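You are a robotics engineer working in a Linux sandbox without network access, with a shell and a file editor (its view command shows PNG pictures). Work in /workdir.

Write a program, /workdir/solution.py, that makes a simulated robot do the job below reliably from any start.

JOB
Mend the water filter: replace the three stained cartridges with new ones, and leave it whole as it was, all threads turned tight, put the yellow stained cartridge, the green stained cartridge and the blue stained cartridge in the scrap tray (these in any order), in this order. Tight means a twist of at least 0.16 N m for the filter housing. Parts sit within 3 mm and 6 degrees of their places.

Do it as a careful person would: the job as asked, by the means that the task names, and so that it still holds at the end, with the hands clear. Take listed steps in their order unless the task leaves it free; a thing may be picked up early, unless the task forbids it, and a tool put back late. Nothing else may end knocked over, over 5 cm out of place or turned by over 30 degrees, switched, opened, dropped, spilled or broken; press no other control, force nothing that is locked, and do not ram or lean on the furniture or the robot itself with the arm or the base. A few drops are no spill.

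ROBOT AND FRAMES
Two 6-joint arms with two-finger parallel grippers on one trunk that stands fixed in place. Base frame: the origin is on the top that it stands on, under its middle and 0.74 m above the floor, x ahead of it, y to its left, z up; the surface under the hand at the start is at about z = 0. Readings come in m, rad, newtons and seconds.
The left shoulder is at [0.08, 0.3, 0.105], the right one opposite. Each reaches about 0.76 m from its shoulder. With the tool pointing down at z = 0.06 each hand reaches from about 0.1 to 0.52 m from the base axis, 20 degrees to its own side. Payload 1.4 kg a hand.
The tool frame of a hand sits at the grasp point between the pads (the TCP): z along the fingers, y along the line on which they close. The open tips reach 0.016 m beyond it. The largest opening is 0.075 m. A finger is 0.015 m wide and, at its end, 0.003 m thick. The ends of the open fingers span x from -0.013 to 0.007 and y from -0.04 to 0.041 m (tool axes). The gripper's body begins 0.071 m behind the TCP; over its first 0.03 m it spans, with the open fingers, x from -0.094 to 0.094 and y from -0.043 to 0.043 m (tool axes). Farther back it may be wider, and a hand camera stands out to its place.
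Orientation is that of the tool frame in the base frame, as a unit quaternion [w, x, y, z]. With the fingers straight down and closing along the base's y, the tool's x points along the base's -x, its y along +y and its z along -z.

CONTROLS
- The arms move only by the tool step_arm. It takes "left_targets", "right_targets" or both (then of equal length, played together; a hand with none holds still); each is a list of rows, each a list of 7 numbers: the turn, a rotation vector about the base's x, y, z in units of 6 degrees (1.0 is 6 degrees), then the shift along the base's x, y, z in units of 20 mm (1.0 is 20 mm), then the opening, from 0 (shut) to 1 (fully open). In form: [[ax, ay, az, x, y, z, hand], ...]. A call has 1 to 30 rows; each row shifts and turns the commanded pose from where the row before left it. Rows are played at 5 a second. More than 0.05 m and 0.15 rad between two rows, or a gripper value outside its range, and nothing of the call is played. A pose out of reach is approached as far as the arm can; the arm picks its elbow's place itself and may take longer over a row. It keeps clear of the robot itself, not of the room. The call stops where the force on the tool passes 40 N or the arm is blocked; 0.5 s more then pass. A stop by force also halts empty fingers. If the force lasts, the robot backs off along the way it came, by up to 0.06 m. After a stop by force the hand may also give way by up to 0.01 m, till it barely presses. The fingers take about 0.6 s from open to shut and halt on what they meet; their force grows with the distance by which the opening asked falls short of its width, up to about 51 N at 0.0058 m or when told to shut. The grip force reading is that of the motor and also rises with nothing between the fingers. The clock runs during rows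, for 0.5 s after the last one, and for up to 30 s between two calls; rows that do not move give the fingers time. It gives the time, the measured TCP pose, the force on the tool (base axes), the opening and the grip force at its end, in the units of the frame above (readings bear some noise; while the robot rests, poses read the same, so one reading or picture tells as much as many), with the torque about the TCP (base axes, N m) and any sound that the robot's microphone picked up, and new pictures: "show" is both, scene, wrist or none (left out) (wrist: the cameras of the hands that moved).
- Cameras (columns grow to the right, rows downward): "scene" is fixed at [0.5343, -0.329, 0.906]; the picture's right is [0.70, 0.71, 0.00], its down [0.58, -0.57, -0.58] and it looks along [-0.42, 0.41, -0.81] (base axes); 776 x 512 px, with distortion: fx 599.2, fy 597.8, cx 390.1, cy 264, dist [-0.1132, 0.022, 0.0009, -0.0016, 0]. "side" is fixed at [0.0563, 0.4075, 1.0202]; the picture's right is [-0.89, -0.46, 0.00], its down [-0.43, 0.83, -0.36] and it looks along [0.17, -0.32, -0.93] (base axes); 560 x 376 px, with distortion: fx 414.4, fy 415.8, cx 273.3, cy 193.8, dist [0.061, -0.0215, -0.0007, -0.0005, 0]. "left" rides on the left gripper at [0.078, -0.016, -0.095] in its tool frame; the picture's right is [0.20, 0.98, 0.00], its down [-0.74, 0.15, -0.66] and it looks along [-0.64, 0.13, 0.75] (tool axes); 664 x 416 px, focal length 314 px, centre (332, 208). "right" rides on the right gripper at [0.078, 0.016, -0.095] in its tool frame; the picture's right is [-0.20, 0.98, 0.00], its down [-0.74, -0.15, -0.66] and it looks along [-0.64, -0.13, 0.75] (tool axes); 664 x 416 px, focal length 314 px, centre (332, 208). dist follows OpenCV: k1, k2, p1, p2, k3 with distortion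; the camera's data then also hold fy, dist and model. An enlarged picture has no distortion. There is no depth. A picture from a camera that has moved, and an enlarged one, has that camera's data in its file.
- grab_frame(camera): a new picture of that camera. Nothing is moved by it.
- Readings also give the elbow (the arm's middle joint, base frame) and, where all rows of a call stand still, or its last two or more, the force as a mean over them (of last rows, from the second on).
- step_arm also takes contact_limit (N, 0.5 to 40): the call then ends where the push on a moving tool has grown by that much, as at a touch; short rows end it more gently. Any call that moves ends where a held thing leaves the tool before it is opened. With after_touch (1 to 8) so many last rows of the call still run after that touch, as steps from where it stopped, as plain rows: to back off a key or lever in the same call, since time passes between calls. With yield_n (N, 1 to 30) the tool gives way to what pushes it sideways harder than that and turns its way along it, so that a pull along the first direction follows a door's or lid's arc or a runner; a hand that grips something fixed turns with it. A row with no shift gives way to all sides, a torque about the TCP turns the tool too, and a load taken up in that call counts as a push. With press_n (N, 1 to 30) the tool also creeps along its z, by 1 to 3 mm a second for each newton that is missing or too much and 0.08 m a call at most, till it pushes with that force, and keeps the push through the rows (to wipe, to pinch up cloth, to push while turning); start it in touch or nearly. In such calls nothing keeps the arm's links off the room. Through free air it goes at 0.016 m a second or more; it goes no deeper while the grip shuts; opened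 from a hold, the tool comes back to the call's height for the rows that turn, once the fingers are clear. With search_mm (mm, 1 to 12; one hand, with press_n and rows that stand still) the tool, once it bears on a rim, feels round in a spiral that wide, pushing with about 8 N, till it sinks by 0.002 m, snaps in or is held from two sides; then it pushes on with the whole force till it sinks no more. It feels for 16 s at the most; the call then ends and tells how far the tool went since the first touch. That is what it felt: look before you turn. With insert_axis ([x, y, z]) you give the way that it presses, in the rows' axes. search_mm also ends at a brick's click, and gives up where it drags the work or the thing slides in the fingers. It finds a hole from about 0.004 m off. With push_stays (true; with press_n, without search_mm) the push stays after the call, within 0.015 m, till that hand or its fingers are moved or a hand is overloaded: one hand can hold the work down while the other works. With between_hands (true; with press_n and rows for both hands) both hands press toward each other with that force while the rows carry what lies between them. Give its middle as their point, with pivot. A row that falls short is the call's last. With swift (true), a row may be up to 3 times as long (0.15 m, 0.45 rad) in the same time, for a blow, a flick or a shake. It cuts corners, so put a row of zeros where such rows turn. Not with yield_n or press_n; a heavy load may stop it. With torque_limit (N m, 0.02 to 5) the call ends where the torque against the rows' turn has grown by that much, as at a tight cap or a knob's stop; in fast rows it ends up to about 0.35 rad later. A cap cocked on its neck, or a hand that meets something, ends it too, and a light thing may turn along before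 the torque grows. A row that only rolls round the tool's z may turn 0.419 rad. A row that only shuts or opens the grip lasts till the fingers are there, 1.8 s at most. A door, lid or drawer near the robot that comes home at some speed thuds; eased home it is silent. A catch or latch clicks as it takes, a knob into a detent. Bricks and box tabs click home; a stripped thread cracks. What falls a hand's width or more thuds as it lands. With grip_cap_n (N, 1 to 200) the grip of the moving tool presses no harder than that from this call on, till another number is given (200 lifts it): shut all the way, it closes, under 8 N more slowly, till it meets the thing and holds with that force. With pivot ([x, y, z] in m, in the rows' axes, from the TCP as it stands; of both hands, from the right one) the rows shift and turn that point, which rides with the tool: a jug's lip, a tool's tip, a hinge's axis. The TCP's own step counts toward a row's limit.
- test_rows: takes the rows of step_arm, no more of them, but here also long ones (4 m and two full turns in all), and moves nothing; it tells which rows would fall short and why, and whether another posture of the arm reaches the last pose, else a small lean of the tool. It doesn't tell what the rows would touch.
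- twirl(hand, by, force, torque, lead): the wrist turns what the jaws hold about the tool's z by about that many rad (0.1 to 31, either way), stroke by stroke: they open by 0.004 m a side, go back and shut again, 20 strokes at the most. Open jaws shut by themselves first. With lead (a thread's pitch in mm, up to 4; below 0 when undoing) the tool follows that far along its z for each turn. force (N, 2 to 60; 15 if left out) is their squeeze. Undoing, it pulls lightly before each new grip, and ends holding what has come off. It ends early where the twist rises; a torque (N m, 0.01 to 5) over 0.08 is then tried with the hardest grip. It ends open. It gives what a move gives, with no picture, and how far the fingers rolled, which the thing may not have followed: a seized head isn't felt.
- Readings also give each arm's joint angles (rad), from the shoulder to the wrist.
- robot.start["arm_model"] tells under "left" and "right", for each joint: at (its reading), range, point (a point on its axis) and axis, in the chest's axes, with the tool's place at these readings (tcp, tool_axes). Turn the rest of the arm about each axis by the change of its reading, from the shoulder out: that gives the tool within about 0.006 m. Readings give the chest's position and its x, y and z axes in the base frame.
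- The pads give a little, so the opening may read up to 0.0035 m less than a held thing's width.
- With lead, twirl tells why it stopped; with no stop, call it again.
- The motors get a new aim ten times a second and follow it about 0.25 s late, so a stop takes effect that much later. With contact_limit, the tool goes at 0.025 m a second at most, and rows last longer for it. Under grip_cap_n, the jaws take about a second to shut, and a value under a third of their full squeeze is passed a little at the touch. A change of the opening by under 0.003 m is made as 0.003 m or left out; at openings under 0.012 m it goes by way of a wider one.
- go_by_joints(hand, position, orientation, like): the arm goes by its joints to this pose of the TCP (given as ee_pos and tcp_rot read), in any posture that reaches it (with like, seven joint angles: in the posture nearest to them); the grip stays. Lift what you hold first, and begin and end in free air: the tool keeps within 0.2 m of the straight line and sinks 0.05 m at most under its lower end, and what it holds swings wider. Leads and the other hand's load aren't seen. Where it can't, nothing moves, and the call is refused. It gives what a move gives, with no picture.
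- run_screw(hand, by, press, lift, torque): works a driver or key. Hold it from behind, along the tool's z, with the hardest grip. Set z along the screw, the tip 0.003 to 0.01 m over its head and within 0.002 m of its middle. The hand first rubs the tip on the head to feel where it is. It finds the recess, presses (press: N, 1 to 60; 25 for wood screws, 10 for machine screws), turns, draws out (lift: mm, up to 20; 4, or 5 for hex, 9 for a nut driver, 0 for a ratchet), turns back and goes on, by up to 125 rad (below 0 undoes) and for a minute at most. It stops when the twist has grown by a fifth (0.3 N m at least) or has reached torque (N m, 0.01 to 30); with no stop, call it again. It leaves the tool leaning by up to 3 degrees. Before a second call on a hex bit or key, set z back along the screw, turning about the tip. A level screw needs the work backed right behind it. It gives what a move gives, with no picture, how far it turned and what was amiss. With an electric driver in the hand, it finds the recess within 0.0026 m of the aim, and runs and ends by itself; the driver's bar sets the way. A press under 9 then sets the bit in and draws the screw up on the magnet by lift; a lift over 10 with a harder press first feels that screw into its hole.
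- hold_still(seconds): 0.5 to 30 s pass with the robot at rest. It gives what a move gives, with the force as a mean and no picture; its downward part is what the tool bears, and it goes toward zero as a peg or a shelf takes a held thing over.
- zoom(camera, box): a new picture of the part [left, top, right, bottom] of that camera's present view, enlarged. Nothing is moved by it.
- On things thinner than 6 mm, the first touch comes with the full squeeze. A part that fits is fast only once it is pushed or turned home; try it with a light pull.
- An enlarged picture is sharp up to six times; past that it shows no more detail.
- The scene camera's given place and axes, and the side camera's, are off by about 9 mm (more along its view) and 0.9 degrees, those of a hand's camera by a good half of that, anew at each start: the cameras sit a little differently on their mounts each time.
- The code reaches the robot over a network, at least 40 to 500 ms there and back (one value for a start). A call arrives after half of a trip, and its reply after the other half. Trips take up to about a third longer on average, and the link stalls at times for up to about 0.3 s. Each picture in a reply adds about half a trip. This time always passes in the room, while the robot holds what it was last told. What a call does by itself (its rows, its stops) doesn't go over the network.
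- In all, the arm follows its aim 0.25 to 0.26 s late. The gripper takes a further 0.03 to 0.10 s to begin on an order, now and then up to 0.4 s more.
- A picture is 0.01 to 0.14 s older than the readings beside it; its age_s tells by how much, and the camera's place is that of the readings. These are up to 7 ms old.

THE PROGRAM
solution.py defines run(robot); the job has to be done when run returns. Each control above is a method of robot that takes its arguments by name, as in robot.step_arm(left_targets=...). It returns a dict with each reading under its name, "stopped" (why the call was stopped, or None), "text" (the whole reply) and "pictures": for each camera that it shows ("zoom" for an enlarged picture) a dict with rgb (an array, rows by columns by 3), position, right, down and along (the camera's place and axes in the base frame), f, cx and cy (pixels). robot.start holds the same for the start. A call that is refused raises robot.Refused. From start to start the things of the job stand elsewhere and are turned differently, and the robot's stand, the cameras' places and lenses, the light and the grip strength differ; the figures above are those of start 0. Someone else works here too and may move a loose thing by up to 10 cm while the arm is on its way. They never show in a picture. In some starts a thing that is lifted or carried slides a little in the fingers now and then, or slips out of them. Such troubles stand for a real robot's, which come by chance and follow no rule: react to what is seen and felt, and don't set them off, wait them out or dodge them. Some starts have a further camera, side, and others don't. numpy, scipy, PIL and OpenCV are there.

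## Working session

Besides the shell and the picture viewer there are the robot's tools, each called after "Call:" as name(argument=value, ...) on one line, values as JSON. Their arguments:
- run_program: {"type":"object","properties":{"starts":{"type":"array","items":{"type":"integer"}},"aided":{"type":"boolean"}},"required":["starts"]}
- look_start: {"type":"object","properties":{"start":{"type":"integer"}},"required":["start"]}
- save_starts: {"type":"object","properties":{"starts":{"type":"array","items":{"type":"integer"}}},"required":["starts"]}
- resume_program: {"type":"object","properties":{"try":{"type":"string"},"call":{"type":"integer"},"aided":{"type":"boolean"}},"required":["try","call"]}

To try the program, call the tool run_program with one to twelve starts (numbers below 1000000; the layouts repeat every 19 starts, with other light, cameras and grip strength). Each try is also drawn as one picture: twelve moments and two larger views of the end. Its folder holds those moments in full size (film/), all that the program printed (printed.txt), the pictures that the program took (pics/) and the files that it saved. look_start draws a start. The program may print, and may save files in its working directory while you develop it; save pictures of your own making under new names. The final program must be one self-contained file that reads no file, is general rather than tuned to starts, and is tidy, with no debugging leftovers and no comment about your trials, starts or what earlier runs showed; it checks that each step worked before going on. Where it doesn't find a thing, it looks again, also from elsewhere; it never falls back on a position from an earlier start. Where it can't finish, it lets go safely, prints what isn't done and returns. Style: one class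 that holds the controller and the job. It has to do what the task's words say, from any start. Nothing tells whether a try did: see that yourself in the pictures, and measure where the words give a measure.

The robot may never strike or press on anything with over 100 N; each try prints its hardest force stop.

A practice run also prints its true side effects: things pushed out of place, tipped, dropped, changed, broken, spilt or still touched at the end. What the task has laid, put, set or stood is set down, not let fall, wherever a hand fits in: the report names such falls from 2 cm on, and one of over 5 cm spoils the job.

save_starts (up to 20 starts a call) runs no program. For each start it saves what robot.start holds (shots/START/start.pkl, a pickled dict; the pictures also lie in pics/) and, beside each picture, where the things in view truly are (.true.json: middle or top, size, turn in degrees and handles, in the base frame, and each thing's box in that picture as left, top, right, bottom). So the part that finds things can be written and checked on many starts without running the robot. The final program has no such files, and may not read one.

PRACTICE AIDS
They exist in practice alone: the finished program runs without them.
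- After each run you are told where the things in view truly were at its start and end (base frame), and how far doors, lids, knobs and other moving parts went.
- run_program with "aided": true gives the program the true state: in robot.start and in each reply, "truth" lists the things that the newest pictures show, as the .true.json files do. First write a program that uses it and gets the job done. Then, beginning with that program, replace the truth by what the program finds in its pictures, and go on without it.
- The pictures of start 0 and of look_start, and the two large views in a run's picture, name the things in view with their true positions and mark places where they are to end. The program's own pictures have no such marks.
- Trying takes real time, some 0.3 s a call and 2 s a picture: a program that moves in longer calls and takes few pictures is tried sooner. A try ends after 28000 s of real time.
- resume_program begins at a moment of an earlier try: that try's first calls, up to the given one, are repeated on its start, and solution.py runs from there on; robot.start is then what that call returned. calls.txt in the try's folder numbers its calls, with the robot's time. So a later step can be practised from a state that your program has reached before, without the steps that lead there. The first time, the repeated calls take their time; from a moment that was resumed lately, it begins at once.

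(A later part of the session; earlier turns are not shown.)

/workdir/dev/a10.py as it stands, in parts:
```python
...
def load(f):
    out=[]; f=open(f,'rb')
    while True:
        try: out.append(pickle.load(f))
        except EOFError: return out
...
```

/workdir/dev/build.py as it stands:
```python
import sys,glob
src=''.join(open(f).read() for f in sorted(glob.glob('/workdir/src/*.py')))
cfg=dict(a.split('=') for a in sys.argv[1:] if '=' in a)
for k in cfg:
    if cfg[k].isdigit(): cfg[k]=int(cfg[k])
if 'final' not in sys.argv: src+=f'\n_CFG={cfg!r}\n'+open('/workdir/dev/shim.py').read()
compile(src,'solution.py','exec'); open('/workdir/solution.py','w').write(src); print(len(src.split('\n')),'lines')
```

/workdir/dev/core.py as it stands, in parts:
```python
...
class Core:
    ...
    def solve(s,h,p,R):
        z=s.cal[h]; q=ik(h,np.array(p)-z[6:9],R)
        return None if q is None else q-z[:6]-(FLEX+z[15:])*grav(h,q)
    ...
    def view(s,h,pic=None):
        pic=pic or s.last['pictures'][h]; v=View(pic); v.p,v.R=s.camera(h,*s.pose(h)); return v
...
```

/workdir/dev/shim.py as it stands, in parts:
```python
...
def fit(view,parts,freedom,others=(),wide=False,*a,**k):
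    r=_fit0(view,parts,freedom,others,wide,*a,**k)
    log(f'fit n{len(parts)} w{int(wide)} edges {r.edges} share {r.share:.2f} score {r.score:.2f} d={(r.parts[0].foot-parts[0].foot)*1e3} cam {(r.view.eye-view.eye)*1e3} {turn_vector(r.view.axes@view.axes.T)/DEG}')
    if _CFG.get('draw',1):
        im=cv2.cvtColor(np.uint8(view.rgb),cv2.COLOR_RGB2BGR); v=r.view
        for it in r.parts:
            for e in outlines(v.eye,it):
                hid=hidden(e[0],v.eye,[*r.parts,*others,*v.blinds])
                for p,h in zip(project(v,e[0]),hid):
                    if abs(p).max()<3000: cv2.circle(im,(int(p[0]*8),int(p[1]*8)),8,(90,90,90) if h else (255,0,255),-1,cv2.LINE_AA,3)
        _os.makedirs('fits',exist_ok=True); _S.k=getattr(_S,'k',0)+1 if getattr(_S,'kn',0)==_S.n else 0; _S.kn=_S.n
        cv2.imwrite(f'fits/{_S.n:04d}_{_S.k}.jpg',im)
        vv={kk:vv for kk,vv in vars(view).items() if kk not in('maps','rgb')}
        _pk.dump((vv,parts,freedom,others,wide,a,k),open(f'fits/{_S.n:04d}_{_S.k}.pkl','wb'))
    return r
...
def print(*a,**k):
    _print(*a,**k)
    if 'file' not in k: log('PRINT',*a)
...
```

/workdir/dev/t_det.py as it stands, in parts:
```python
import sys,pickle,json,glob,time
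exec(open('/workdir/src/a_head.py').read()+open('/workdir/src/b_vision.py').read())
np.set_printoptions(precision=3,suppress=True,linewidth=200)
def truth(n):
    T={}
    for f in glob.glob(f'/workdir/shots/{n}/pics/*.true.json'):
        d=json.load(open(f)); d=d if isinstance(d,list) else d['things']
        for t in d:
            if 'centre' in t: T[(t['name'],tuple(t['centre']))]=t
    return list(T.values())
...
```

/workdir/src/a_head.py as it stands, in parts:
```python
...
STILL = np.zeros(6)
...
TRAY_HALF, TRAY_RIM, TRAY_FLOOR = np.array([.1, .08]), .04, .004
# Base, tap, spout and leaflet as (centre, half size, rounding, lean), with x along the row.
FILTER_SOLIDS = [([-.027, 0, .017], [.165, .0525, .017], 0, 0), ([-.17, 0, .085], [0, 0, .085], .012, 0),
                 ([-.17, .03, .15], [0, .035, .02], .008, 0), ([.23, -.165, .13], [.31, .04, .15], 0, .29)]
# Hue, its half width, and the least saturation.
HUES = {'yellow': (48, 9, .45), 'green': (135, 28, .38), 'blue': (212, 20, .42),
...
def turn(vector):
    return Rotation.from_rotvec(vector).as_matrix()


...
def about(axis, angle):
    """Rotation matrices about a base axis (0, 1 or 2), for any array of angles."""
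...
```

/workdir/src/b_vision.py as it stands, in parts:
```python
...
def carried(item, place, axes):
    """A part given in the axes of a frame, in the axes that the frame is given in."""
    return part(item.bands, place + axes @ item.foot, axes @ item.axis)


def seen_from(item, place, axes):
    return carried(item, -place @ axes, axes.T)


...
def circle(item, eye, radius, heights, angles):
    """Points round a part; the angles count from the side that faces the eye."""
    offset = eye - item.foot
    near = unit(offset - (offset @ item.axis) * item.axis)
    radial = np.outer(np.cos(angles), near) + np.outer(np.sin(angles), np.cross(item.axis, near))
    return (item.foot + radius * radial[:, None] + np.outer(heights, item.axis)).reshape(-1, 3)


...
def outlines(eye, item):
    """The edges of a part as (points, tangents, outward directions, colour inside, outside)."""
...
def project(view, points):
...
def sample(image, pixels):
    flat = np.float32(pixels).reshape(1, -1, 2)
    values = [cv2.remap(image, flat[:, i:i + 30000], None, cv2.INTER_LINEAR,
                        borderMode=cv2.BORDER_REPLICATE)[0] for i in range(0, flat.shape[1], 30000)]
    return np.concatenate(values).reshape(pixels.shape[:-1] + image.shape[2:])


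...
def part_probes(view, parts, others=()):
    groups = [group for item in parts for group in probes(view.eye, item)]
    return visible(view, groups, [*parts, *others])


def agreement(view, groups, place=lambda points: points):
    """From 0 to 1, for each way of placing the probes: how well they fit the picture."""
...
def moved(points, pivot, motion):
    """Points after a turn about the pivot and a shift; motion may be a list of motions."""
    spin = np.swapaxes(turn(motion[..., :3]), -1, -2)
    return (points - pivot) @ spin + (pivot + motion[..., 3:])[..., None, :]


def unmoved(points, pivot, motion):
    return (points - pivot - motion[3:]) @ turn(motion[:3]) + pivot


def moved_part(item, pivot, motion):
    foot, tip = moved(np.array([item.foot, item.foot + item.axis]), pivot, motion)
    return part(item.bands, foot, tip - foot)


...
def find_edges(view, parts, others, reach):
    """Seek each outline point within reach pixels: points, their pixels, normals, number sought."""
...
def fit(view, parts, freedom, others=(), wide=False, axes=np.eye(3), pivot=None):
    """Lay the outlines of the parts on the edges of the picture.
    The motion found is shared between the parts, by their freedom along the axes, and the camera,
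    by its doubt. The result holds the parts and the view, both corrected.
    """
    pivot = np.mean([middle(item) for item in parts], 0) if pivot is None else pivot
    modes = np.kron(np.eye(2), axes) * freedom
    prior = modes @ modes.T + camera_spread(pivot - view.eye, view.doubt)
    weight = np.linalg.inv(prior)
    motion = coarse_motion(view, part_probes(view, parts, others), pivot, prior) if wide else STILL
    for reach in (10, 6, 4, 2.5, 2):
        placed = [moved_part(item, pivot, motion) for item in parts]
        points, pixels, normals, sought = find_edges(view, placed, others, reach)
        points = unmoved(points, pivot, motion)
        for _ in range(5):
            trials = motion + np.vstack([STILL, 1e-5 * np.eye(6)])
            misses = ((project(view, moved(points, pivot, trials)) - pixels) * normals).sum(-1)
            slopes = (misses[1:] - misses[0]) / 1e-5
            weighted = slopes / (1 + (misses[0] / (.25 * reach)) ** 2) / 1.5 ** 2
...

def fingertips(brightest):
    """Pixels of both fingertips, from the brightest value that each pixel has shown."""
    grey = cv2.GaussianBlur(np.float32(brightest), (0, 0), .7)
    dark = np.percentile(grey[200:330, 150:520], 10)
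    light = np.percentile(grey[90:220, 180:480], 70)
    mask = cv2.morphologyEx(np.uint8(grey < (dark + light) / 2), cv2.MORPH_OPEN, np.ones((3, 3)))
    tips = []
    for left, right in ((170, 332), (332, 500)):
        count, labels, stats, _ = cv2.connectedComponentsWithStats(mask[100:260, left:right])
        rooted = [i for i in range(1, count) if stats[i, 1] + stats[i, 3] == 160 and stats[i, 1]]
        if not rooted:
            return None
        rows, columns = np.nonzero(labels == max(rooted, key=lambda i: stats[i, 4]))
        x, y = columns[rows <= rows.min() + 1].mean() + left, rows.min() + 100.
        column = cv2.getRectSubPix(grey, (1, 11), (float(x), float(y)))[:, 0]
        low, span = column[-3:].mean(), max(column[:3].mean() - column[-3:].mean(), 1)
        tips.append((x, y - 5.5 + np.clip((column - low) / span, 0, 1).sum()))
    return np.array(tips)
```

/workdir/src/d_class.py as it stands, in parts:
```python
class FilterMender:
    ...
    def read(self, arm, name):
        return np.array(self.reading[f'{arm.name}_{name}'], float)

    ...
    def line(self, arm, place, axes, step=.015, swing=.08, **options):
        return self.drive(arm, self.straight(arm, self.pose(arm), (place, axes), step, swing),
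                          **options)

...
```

Call:
run_program(starts=[0], aided=true)

```text
start 0: the program ran to its end; ended at 102 s after 46 calls; force stops 0; side effects: none; picture: runs/018_start0/film.png
truly, at the start (base frame, m): filter cartridge middle [0.19, -0.15, 0.048], turned 37.0 degrees; filter cartridge middle [0.292, -0.246, 0.048], turned 110.0 degrees; filter cartridge middle [0.126, -0.02, 0.048], turned 104.0 degrees; filter housing middle [0.345, 0.187, 0.093], turned -90.0 degrees; filter housing middle [0.345, 0.092, 0.093], turned -90.0 degrees; filter housing middle [0.345, -0.003, 0.093], turned -90.0 degrees; stained cartridge middle [0.345, 0.187, 0.082], turned -90.0 degrees; stained cartridge middle [0.345, 0.092, 0.082], turned -90.0 degrees; stained cartridge middle [0.345, -0.003, 0.082], turned -90.0 degrees; filter scrap top [0.295, 0.365, 0.004], turned -90.0 degrees; leaflet middle [0.542, 0.257, 0.133], turned -94.0 degrees; scrap tray middle [0.295, 0.365, 0.02], turned -90.0 degrees; filter base middle [0.345, 0.065, 0.085], turned -90.0 degrees; swivel spout middle [0.345, -0.563, 0.052], turned 0.0 degrees; limiter ring middle [0.205, -0.485, 0.005], turned -90.0 degrees; spout rest middle [0.345, -0.563, 0.023], turned 0.0 degrees
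truly, at the end (base frame, m): filter cartridge middle [0.19, -0.15, 0.048], turned 37.0 degrees; filter cartridge middle [0.292, -0.246, 0.048], turned 110.0 degrees; filter cartridge middle [0.126, -0.02, 0.048], turned 104.0 degrees; filter housing middle [0.345, 0.187, 0.093], turned -90.0 degrees; filter housing middle [0.345, 0.092, 0.093], turned -90.0 degrees; filter housing middle [0.345, -0.003, 0.093], turned -90.0 degrees; stained cartridge middle [0.345, 0.187, 0.082], turned -90.0 degrees; stained cartridge middle [0.345, 0.092, 0.082], turned -90.0 degrees; stained cartridge middle [0.345, -0.003, 0.082], turned -90.0 degrees; filter scrap top [0.295, 0.365, 0.004], turned -90.0 degrees; limiter ring middle [0.205, -0.485, 0.005], turned -90.0 degrees; glide ring middle [0.205, -0.575, 0.004], turned -90.0 degrees; swivel spout middle [0.345, -0.563, 0.052], turned 0.0 degrees; foot ring middle [0.205, -0.675, 0.006], turned -90.0 degrees; spout rest middle [0.345, -0.563, 0.023], turned 0.0 degrees; scrap tray middle [0.295, 0.365, 0.02], turned -90.0 degrees
```

```bash
cd /workdir; cat $(ls -d runs/* | tail -1)/log.txt | cut -c1-220
```

```text
   2 line l [358.1 291.1 200. ] e=[-0.4 -1.8 -1.3] er=[-0.1  0.5 -0.3] F=[3.3 1.9 3.9] M=[-8.  9. -9.] gap=75.0 gf=0
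   4 line r [ 356.6 -292.8  200. ] e=[ 0.6 -0.7 -0.9] er=[-0.  -0.1 -0.2] F=[3.9 0.1 3.3] M=[3. 8. 3.] gap=75.0 gf=0
   4 ---- t=6 real=6 cpu=1
   4 > find_filter
   5  travel l [156.6 507.2 226.1] az 65 tilt 24 e=[-0.6 -1.  -0.5] clr 83
   6  travel r [ 156.6 -507.2  226.1] az -65 tilt 24 e=[-2.   0.9 -0.3] clr 83
   9  fit n6 w1 edges 335 share 0.79 score 0.98 d=[3.4 3.8 0. ] cam [ -0.2  -0.5 -15.4] [ 0.7 -0.1  0. ]
  10  fit n6 w1 edges 371 share 0.82 score 0.94 d=[0.2 5.4 0. ] cam [-0.2 -0.9  2.5] [ 0.5 -0.1 -0. ]
  10 ---- t=15 real=22 cpu=3
  10 > calibrate left
  11  travel l [238.7  96.5 213.9] az -29 tilt 15 e=[-1.1  0.1  1.5] clr 76
  12  fit n6 w1 edges 369 share 0.89 score 0.95 d=[0. 0. 0.] cam [-0.9 -5.1  5.2] [-1.  -3.8 -1.8]
  12  model [-0.2 -0.7 -0.7 -2.2  0.4  1. ] [-12.6   0.2   2.1  -7.1   3.8   0.9] [-1.2 -0.3  3.5] [-0.1 -0.3 -0. ] [-98.1 -71.3  95.6 -49.5]
  13  travel l [260.3 241.9 182.7] az -65 tilt 28 e=[-0.8 -0.8 -0.2] clr 52
  14  fit n6 w1 edges 334 share 0.82 score 0.95 d=[0. 0. 0.] cam [ 8.5  4.5 -0.4] [-0.3  0.9 -0.4]
  14  model [ 0.5 -0.  -0.5 -2.5  0.8 -2.3] [-8.  -4.   2.9 -0.7  1.7 -4.3] [-0.7 -0.6 -0.4] [ 0.1 -0.3  0. ] [-98.3 -71.3  81.8 -38.7]
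  15  travel l [257.5 201.8 174.1] az -27 tilt 27 e=[-1.4  0.6 -0.4] clr 48
  16  fit n6 w1 edges 323 share 0.88 score 0.96 d=[0. 0. 0.] cam [ 0.2 -0.2 -0.5] [-0.1  0.   0.2]
  16  model [ 0.7 -0.3 -0.2 -2.7  0.9 -2.1] [-6.9 -3.5  3.5 -0.7  1.5 -4.4] [-0.7 -0.6 -0.4] [ 0.3 -0.1 -0.2] [-97.9 -71.3  81.9 -38.6]
  17  travel l [232.1  94.1 191.9] az 8 tilt 36 e=[ 0.1 -1.2 -0.4] clr 77
  18  fit n6 w1 edges 334 share 0.89 score 0.95 d=[0. 0. 0.] cam [-0.5 -1.3 -1.9] [ 0.4 -0.2  0.2]
  18  model [ 0.5 -0.  -0.3 -2.6  0.8 -2.3] [-7.9 -4.2  3.4 -0.4  1.5 -4.2] [-0.7 -0.8 -0.4] [ 0.3 -0.3 -0.7] [-98.3 -71.3  81.9 -38.6]
  19  travel l [188.8 146.2 191.3] az -23 tilt 37 e=[0.8 1.6 0.9] clr 72
  20  fit n6 w1 edges 344 share 0.87 score 0.93 d=[0. 0. 0.] cam [ 0.2  0.6 -1.9] [ 0.1 -0.2 -0.5]
  20  model [ 0.3  0.1  0.1 -2.9  0.8 -2.5] [-8.3 -4.8  4.6 -0.4  1.7 -4.2] [-0.7 -0.7 -0.4] [-0.4 -0.5 -0.9] [-98.3 -71.3  81.9 -38.6]
  21  travel l [250.7 229.2 172.1] az -48 tilt 13 e=[-0.8 -0.7 -2.9] clr 57
  22  fit n6 w1 edges 291 share 0.87 score 0.94 d=[0. 0. 0.] cam [ 1.  -0.1  1. ] [-0.1 -0.  -0.1]
  22  model [ 0.4  0.1 -0.3 -2.7  0.7 -2.5] [-7.7 -4.7  3.6 -0.3  1.6 -4.3] [-0.7 -0.8 -0.4] [-0.4 -0.2 -0.2] [-98.3 -71.3  81.9 -38.6]
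  22 ---- t=47 real=52 cpu=7
  22 > calibrate right
  23  travel l [151.8 514.3 234.4] az 66 tilt 27 e=[-0.9  1.2  1.6] clr 90
  25  travel r [220.7   6.3 190.2] az -0 tilt 30 e=[-0.1 -1.2  0.6] clr 56
  26  fit n6 w1 edges 287 share 0.87 score 0.93 d=[0. 0. 0.] cam [ 7.2 -5.8  3.8] [-1.5 -0.1 -0.8]
  26  model [-0.4  0.   0.1  1.4  0.7  0.1] [ 4.9 -0.6  3.8 -1.2 -0.1 -1.5] [-0.  -0.1  0.2] [0.  0.1 0. ] [-90.3 -31.1  91.7 -64.1]
  27  travel r [274.2  10.8 210.9] az 72 tilt 20 e=[-2.5 -0.1  0.5] clr 44
  28  fit n6 w1 edges 314 share 0.84 score 0.95 d=[0. 0. 0.] cam [-2.1  1.3  0.5] [-0.1 -0.9  0.2]
  28  model [-1.7 -0.5 -1.3  3.4  1.  -2.7] [-6.4  9.4 -6.6 -6.2 -2.3  2.8] [-0.3  0.3  1.4] [-1.3 -0.7  1.8] [-89.8 -30.9 103.  -72.1]
  29  travel r [196.6 -34.  175.2] az 40 tilt 30 e=[-1.1  0.  -1.4] clr 40
  30  fit n6 w1 edges 307 share 0.83 score 0.92 d=[0. 0. 0.] cam [-1.8 -1.1  0.9] [ 0.1  0.2 -0.3]
  30  model [ 0.  -1.2  0.5  1.8  0.8 -0.3] [ 8.6  3.1 -1.2 -1.8  1.7 -1.8] [0.6 0.2 0.7] [ 0.  -0.2 -0.7] [-89.4 -30.9  91.6 -64.1]
  31  travel r [245.2 -34.2 248.4] az 32 tilt 23 e=[ 0.1  0.2 -0.7] clr 64
  32  fit n6 w1 edges 345 share 0.86 score 0.95 d=[0. 0. 0.] cam [-1.2  0.9  0.1] [-0.1  0.1 -0. ]
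  32  model [-0.2 -1.4  0.6  2.   0.8 -0.4] [ 8.   5.1 -2.2 -1.7  1.5 -2. ] [0.5 0.3 0.6] [ 0.1 -0.5 -0.5] [-89.3 -30.9  91.6 -64.1]
  33  travel r [318.  -96.7 225.2] az 99 tilt 35 e=[-2.8 -0.6 -4. ] clr 42
  34  fit n6 w1 edges 201 share 0.80 score 0.87 d=[0. 0. 0.] cam [ 1.1 -1.9  1.6] [-0.2  0.1  0.1]
  34  model [-0.3 -0.7  0.5  1.5  0.8 -0.2] [ 5.5  1.9  0.7 -2.3  1.1 -1.3] [0.4 0.3 0.3] [-0.3 -0.4 -0.7] [-91.1 -31.2  91.7 -64.1]
  36  travel r [216.5 127.7 179.4] az 15 tilt 30 e=[-0.1  1.   1.8] clr 59
  37  fit n6 w1 edges 341 share 0.84 score 0.93 d=[0. 0. 0.] cam [ 0.1 -1.5 -1. ] [-0.1 -0.1 -0. ]
  37  model [-0.3 -0.6  0.   1.8  0.8 -0.3] [ 4.9  1.6 -0.3 -2.4  0.9 -1. ] [0.4 0.3 0.3] [-0.2 -0.2 -0.4] [-91.1 -31.2  92.1 -64.1]
  37 ---- t=89 real=95 cpu=11
  37 > find_tray
  39  travel r [ 154.3 -499.2  226.5] az -67 tilt 23 e=[-0.9 -0.2  1.6] clr 79
  41 ---- t=98 real=105 cpu=12
  41 > find_things
  44   fit n1 w1 edges 127 share 0.85 score 0.99 d=[ 1.4 -3.5  0. ] cam [-0.   0.1 -2.6] [-0.1 -0.1 -0. ]
  44  = the new blue cartridge table seated False foot [131.4 -23.5   0. ] tilt 0.0 TRUE [126. -20.  48.] tilt 0 yaw 104.0 d=[ 5.4 -3.5 -0.5]
  45   fit n1 w1 edges 122 share 0.82 score 0.95 d=[-1.1  5.4  0. ] cam [ 0.  -0.2 -1.5] [ 0.1  0.1 -0. ]
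  45  = the new green cartridge table seated False foot [ 288.9 -242.6    0. ] tilt 0.0 TRUE [ 292. -246.   48.] tilt 0 yaw 110.0 d=[-3.1  3.4 -0.5]
  46   fit n1 w1 edges 118 share 0.79 score 0.99 d=[ 4.1 -1.7  0. ] cam [-0.2  0.1 -3.3] [-0.1 -0.1  0. ]
  46  = the new yellow cartridge table seated False foot [ 194.1 -153.7    0. ] tilt 0.0 TRUE [ 190. -150.   48.] tilt 0 yaw 37.0 d=[ 4.  -3.7 -0.5]
  46 ---- t=98 real=113 cpu=13
```

```bash
cd /workdir; cat > dev/ov.py <<'E'
import sys,pickle,glob
exec(''.join(open(f).read() for f in sorted(glob.glob('/workdir/src/*.py'))))
run_,cp=sys.argv[1],sys.argv[2]; S=pickle.load(open(f'{run_}/cp/{cp}.pkl','rb')); ims=[]
for n in sys.argv[3:]:
    vv,parts,freedom,others,wide,a,k=pickle.load(open(f'{run_}/fits/{int(n):04d}_0.pkl','rb'))
    im=cv2.imread(glob.glob(f'{run_}/pics/{int(n):03d}_*.png')[0]); v=Record(**vv,rgb=np.float32(im[...,::-1]),maps={})
    v=fit(v,parts,freedom,others,wide).view
    ax,o=about(2,S['row']),S['centre']*[1,1,0]
    for c,h,r,lean in FILTER_SOLIDS:
        h=np.array(h)+[r,r,0]; A=ax@about(0,lean); C=np.array(list(product((-1,1),repeat=3)))
        for i,j in product(range(8),repeat=2):
            if i<j and abs(C[i]-C[j]).sum()==2:
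                P=o+ax@c+(np.linspace(C[i],C[j],30)*h)@A.T; P=P[((P-v.eye)@v.axes)[:,2]>.02]
                if len(P): cv2.polylines(im,[np.int32(project(v,P))],False,(255,0,255),1)
    for it in v.blinds:
        for e in outlines(v.eye,it):
            for p in project(v,e[0]): cv2.circle(im,(int(p[0]),int(p[1])),1,(0,255,255),-1)
    ims.append(im)
cv2.imwrite('/workdir/dev/v.png',np.vstack([np.hstack(ims[i:i+2]) for i in range(0,len(ims),2)]))
E
python dev/ov.py runs/018_start0 46 12 18 26 28
```

```text
Traceback (most recent call last):
  File "/workdir/dev/ov.py", line 6, in <module>
    im=cv2.imread(glob.glob(f'{run_}/pics/{int(n):03d}_*.png')[0]); v=Record(**vv,rgb=np.float32(im[...,::-1]),maps={})
                  ~~~~~~~~~~~~~~~~~~~~~~~~~~~~~~~~~~~~~~~~~~~~^^^
IndexError: list index out of range
```

View /workdir/dev/v.png

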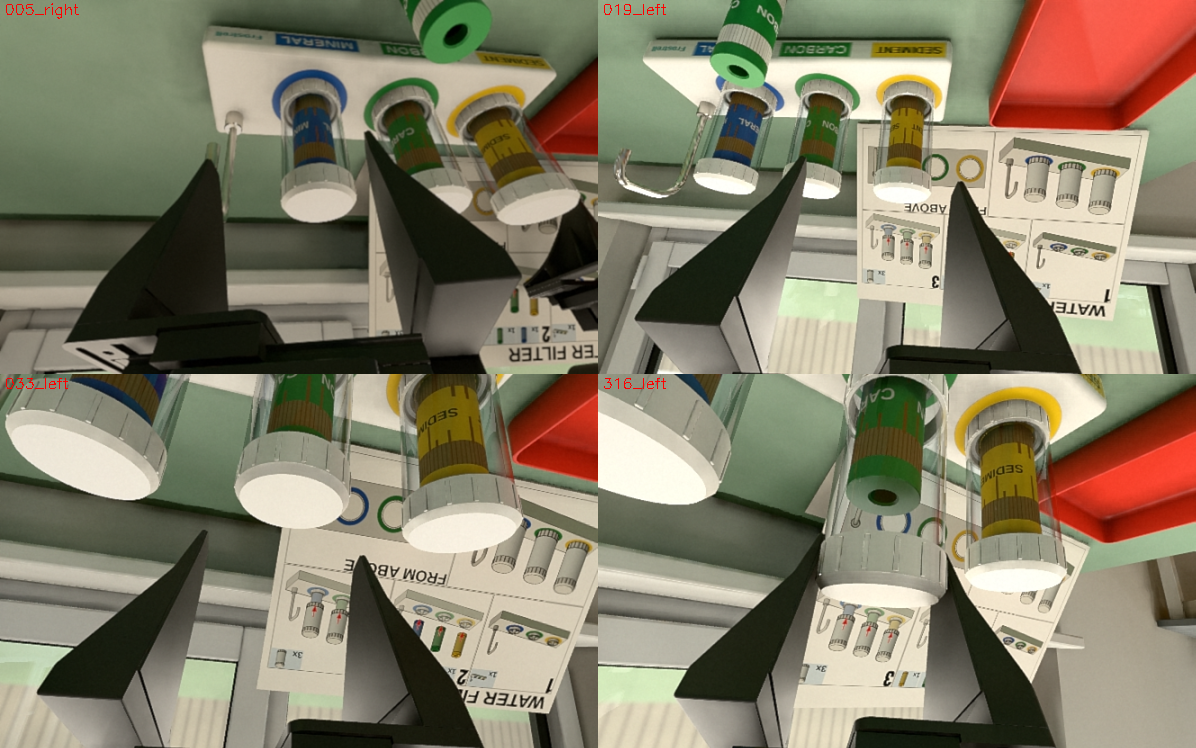

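```bash
cd /workdir; ls runs/018_start0/pics/*.png | xargs -n1 basename | tr '\n' ' '; head -16 runs/018_start0/calls.txt | cut -c1-100; ls runs/018_start0/fits/*.jpg | xargs -n1 basename | tr '\n' ' '
```

```text
000_left.png 000_right.png 000_scene.png 000_side.png 009_scene.png 010_side.png 011_zoom.png 012_zoom.png 015_left.png 018_left.png 020_left.png 023_left.png 025_left.png 028_left.png 034_right.png 037_right.png 039_right.png 042_right.png 045_right.png 049_right.png 053_scene.png 054_side.png 055_scene.png 056_side.png 057_zoom.png 058_zoom.png 059_zoom.png 1 0.8 s go_by_joints
2 3.1 s step_arm
3 3.9 s go_by_joints
4 6.1 s step_arm
5 10.4 s step_arm
6 14.6 s step_arm
7 14.7 s grab_frame
8 14.9 s grab_frame
9 15.8 s zoom
10 17.2 s zoom
11 24.2 s step_arm
12 24.3 s grab_frame
13 29.6 s step_arm
14 29.7 s grab_frame
15 34.1 s step_arm
16 34.3 s grab_frame
0009_0.jpg 0010_0.jpg 0012_0.jpg 0014_0.jpg 0016_0.jpg 0018_0.jpg 0020_0.jpg 0022_0.jpg 0026_0.jpg 0028_0.jpg 0030_0.jpg 0032_0.jpg 0034_0.jpg 0037_0.jpg 0044_0.jpg 0045_0.jpg 0046_0.jpg 
```

```bash
cd /workdir; sed -i "s/vv={kk:vv for kk,vv in vars(view).items() if kk not in('maps','rgb')}/vv={kk:vv for kk,vv in vars(view).items() if kk not in('maps','rgb')}; vv['png']=cv2.imencode('.png',np.uint8(view.rgb))[1] if not _S.k else None/" dev/shim.py
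sed -i "s/im=cv2.imread(glob.glob(f'{run_}\/pics\/{int(n):03d}_\*.png')\[0\])/im=cv2.imread(glob.glob(f'{run_}\/pics\/{dict([(12,15),(18,23),(26,34),(28,37)])[int(n)]:03d}_*.png')[0])/" dev/ov.py; python dev/ov.py runs/018_start0 46 12 18 26 28
```

```text
(no output)
```

View /workdir/dev/v.png

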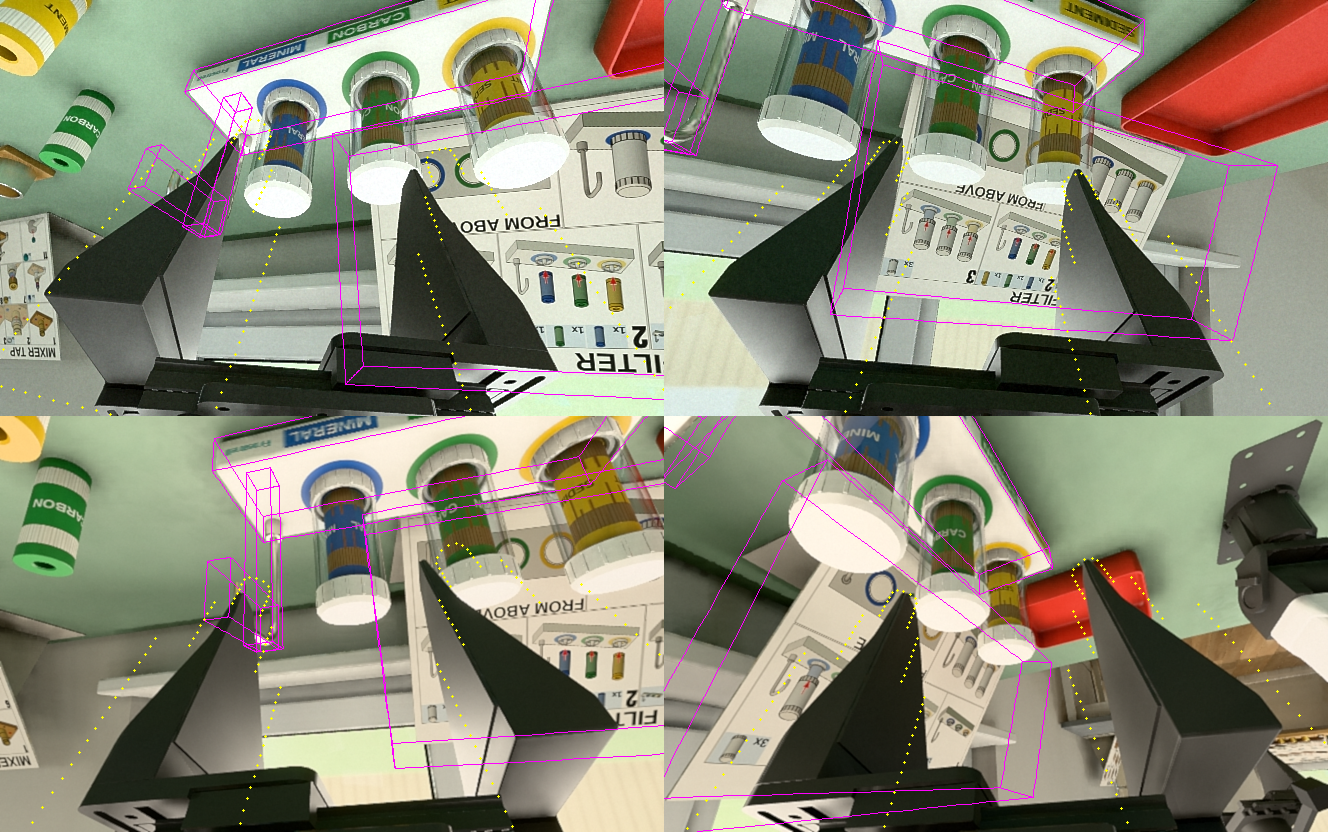

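```bash
cd /workdir; cat > dev/tri.py <<'E'
import sys,pickle,glob
exec(''.join(open(f).read() for f in sorted(glob.glob('/workdir/src/*.py'))))
run_='runs/018_start0'; S=pickle.load(open(f'{run_}/cp/46.pkl','rb')); V={}
for n,p in [(12,15),(14,18),(16,20),(18,23),(20,25),(26,34),(30,39),(32,42)]:
    vv,parts,freedom,others,wide,a,k=pickle.load(open(f'{run_}/fits/{n:04d}_0.pkl','rb'))
    im=cv2.imread(glob.glob(f'{run_}/pics/{p:03d}_*.png')[0]); v=Record(**vv,rgb=np.float32(im[...,::-1]),maps={}); V[n]=(fit(v,parts,freedom,others,wide).view,im)
ax,o=about(2,S['row']),S['centre']*[1,1,0]
# resample each view on the plane x=-0.17 (filter frame)
Y,Z=np.meshgrid(np.arange(.1,-.08,-.0006),np.arange(.2,0,-.0006)); out=[]
for n,(v,im) in V.items():
    P=o+np.stack([0*Y-.167,Y,Z],-1)@ax.T; t=np.uint8(sample(np.float32(im),project(v,P)))
    for y in (.05,0,-.05): cv2.line(t,(int((.1-y)/.0006),0),(int((.1-y)/.0006),400),(255,0,255),1)
    for z in (.17,.12,.034): cv2.line(t,(0,int((.2-z)/.0006)),(400,int((.2-z)/.0006)),(255,0,255),1)
    out.append(t)
cv2.imwrite('dev/v.png',np.vstack([np.hstack(out[:4]),np.hstack(out[4:])]))
E
python dev/tri.py; cd dev; cat > t_lay2.py <<'E'
from t_det import *
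np.set_printoptions(precision=2)
for n in range(19):
    T=truth(n); new=np.array([t['centre'][:2] for t in T if t['name']=='filter cartridge'])
    O=[(np.linalg.norm(new-t['centre'][:2],axis=1).min(),t) for t in T if not any(k in t['name'] for k in('filter','stained','scrap')) and (t['name']!='leaflet' or t['centre'][1]<-.1)]
    O.sort(key=lambda x:x[0]); print(n,*[f"{t['name']} {np.array(t['centre'][:2])} sz{np.array(t['size'])} d{d:.2f};" for d,t in O[:2]])
E
python t_lay2.py
```

```text
0 limiter ring [ 0.2  -0.48] sz[0.03 0.03 0.01] d0.25; swivel spout [ 0.34 -0.56] sz[0.05 0.2  0.08] d0.32;
1 limiter ring [ 0.26 -0.48] sz[0.03 0.03 0.01] d0.17; swivel spout [ 0.4  -0.56] sz[0.05 0.2  0.08] d0.25;
2 limiter ring [ 0.26 -0.48] sz[0.03 0.03 0.01] d0.17; swivel spout [ 0.4  -0.56] sz[0.05 0.2  0.08] d0.29;
3 swivel spout [ 0.34 -0.61] sz[0.05 0.2  0.08] d0.43; spout rest [ 0.34 -0.61] sz[0.07 0.21 0.05] d0.43;
4 limiter ring [ 0.2  -0.54] sz[0.03 0.03 0.01] d0.32; swivel spout [ 0.34 -0.61] sz[0.05 0.2  0.08] d0.40;
5 glide ring [ 0.26 -0.57] sz[0.06 0.06 0.01] d0.27; swivel spout [ 0.4  -0.56] sz[0.05 0.2  0.08] d0.27;
6 limiter ring [ 0.26 -0.48] sz[0.03 0.03 0.01] d0.20; swivel spout [ 0.4  -0.56] sz[0.05 0.2  0.08] d0.31;
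7 limiter ring [ 0.26 -0.39] sz[0.03 0.03 0.01] d0.16; swivel spout [ 0.4  -0.46] sz[0.05 0.2  0.08] d0.21;
8 limiter ring [ 0.2  -0.58] sz[0.03 0.03 0.01] d0.21; swivel spout [ 0.34 -0.66] sz[0.05 0.2  0.08] d0.33;
9 swivel spout [ 0.4  -0.56] sz[0.05 0.2  0.08] d0.35; spout rest [ 0.4  -0.56] sz[0.07 0.21 0.05] d0.35;
10 limiter ring [ 0.2  -0.64] sz[0.03 0.03 0.01] d0.22; swivel spout [ 0.34 -0.71] sz[0.05 0.2  0.08] d0.33;
11 limiter ring [ 0.26 -0.48] sz[0.03 0.03 0.01] d0.26; swivel spout [ 0.4  -0.56] sz[0.05 0.2  0.08] d0.38;
12 limiter ring [ 0.2  -0.54] sz[0.03 0.03 0.01] d0.36; swivel spout [ 0.34 -0.61] sz[0.05 0.2  0.08] d0.47;
13 limiter ring [ 0.2  -0.58] sz[0.03 0.03 0.01] d0.29; swivel spout [ 0.34 -0.66] sz[0.05 0.2  0.08] d0.38;
14
15 limiter ring [ 0.26 -0.48] sz[0.03 0.03 0.01] d0.17; swivel spout [ 0.4  -0.56] sz[0.05 0.2  0.08] d0.25;
16 limiter ring [ 0.2  -0.64] sz[0.03 0.03 0.01] d0.28; swivel spout [ 0.34 -0.71] sz[0.05 0.2  0.08] d0.36;
17 limiter ring [ 0.26 -0.48] sz[0.03 0.03 0.01] d0.28; swivel spout [ 0.4  -0.56] sz[0.05 0.2  0.08] d0.32;
18 swivel spout [ 0.29 -0.61] sz[0.05 0.2  0.08] d0.28; spout rest [ 0.29 -0.61] sz[0.07 0.21 0.05] d0.28;
```

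View /workdir/dev/v.png

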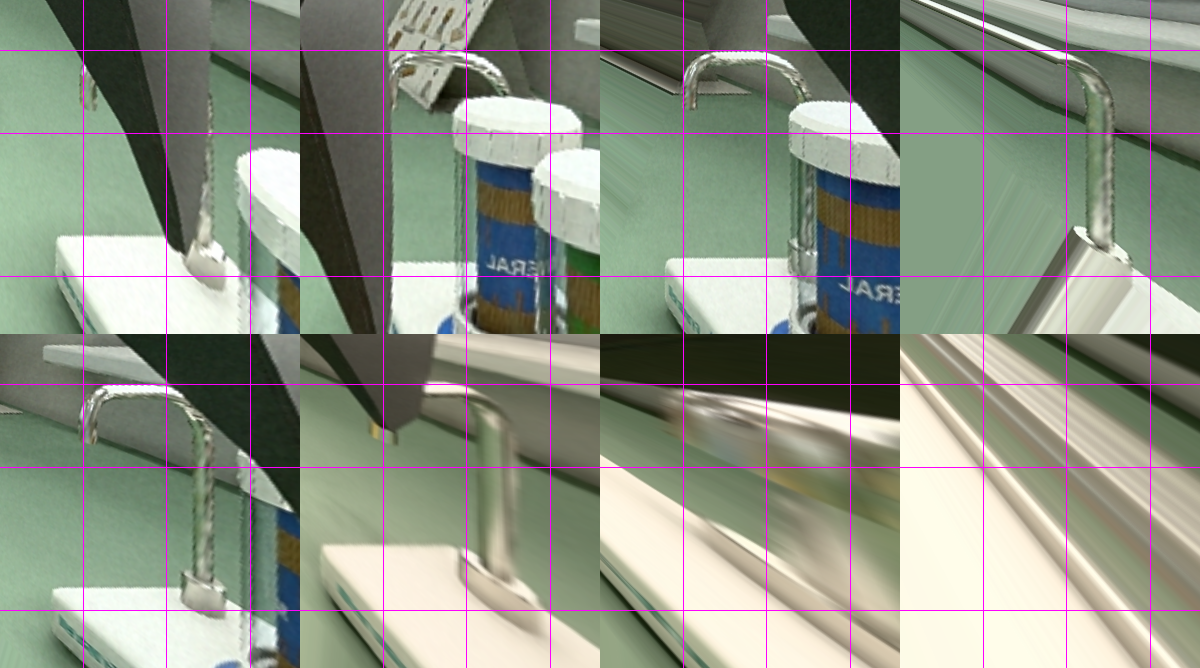

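```bash
cd /workdir; python - <<'E'
s=open('src/a_head.py').read()
a=s.index("# Base, tap, spout"); b=s.index("# Hue, its half")
s=s[:a]+'''# Base, tap, spout and leaflets as (centre, half size, rounding, lean), with x along the row.
FILTER_SOLIDS = [([-.027, 0, .017], [.165, .0525, .017], 0, 0),
                 ([-.167, -.021, .085], [0, 0, .085], .009, 0),
                 ([-.167, .013, .152], [0, .034, .018], .006, 0),
                 ([.23, -.165, .13], [.31, .04, .15], 0, .29),
                 ([-.8, -.165, .13], [.35, .04, .15], 0, .29)]
'''+s[b:]
open('src/a_head.py','w').write(s)
s=open('src/b_vision.py').read()
a=s.index("    for reach in (10, 6, 4, 2.5, 2):"); b=s.index("def fingertips")
s=s[:a]+'''
    def result(motion):
        own, seen = modes @ modes.T @ weight @ motion, Record(**vars(view))
        seen.eye = moved(unmoved(view.eye, pivot, motion), pivot, own)[0]
        seen.axes = turn(own[:3]) @ turn(motion[:3]).T @ view.axes
        seen.blinds = [carried(seen_from(item, view.eye, view.axes), seen.eye, seen.axes)
                       for item in view.blinds]
        return own, seen, [moved_part(item, pivot, own) for item in parts]

    for reach in (10, 6, 4, 2.5, 2):
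        own, seen, placed = result(motion)
        points, pixels, normals, sought = find_edges(seen, placed, others, reach)
        points = unmoved(points, pivot, own)
        for _ in range(5):
            trials = motion + np.vstack([STILL, 1e-5 * np.eye(6)])
            misses = ((project(view, moved(points, pivot, trials)) - pixels) * normals).sum(-1)
            slopes = (misses[1:] - misses[0]) / 1e-5
            weighted = slopes / (1 + (misses[0] / (.25 * reach)) ** 2) / 1.5 ** 2
            certainty = weighted @ slopes.T
            motion = motion - np.linalg.solve(certainty + weight,
                                              weighted @ misses[0] + weight @ motion)
    _, seen, placed = result(motion)
    edges = int((np.abs(misses[0]) < 1).sum())
    return Record(parts=placed, view=seen, pivot=pivot, certainty=certainty, edges=edges,
                  share=edges / max(sought, 1),
                  score=float(agreement(seen, part_probes(seen, placed, others))))


'''+s[b:]
open('src/b_vision.py','w').write(s)
E
python dev/build.py steps=6 resume=/workdir/runs/018_start0/cp/46.pkl
```

```text
1649 lines
```

Call:
resume_program(try="018_start0", call=46, aided=true)

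```text
start 0: the program ran to its end; ended at 439 s after 191 calls; force stops 0; side effects: none; picture: runs/019_start0/film.png
truly, at the start (base frame, m): filter cartridge middle [0.19, -0.15, 0.048], turned 37.0 degrees; filter cartridge middle [0.292, -0.246, 0.048], turned 110.0 degrees; filter cartridge middle [0.126, -0.02, 0.048], turned 104.0 degrees; filter housing middle [0.345, 0.187, 0.093], turned -90.0 degrees; filter housing middle [0.345, 0.092, 0.093], turned -90.0 degrees; filter housing middle [0.345, -0.003, 0.093], turned -90.0 degrees; stained cartridge middle [0.345, 0.187, 0.082], turned -90.0 degrees; stained cartridge middle [0.345, 0.092, 0.082], turned -90.0 degrees; stained cartridge middle [0.345, -0.003, 0.082], turned -90.0 degrees; filter scrap top [0.295, 0.365, 0.004], turned -90.0 degrees; leaflet middle [0.542, 0.257, 0.133], turned -94.0 degrees; scrap tray middle [0.295, 0.365, 0.02], turned -90.0 degrees; filter base middle [0.345, 0.065, 0.085], turned -90.0 degrees; swivel spout middle [0.345, -0.563, 0.052], turned 0.0 degrees; limiter ring middle [0.205, -0.485, 0.005], turned -90.0 degrees; spout rest middle [0.345, -0.563, 0.023], turned 0.0 degrees
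truly, at the end (base frame, m): filter cartridge middle [0.19, -0.15, 0.048], turned 37.0 degrees; filter cartridge middle [0.292, -0.246, 0.048], turned 110.0 degrees; filter cartridge middle [0.126, -0.02, 0.048], turned 104.0 degrees; filter housing middle [0.345, 0.187, 0.093], turned -90.0 degrees; filter housing middle [0.345, 0.092, 0.093], turned -90.0 degrees; filter housing middle [0.174, 0.104, 0.059], turned 80.0 degrees; stained cartridge middle [0.345, 0.187, 0.082], turned -90.0 degrees; stained cartridge middle [0.345, 0.092, 0.082], turned -90.0 degrees; stained cartridge middle [0.345, -0.003, 0.082], turned -90.0 degrees; filter scrap top [0.295, 0.365, 0.004], turned -90.0 degrees; limiter ring middle [0.205, -0.485, 0.005], turned -90.0 degrees; glide ring middle [0.205, -0.575, 0.004], turned -90.0 degrees; swivel spout middle [0.345, -0.563, 0.052], turned 0.0 degrees; foot ring middle [0.205, -0.675, 0.006], turned -90.0 degrees; spout rest middle [0.345, -0.563, 0.023], turned 0.0 degrees; scrap tray middle [0.295, 0.365, 0.02], turned -90.0 degrees
Setback: the housing of the blue station is not where it was.
Setback: the housing of the blue station was not found.
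Setback: the housing of the blue station was not found.
Setback: the housing of the blue station was not found.
Setback: the housing of the blue station was not found.
```

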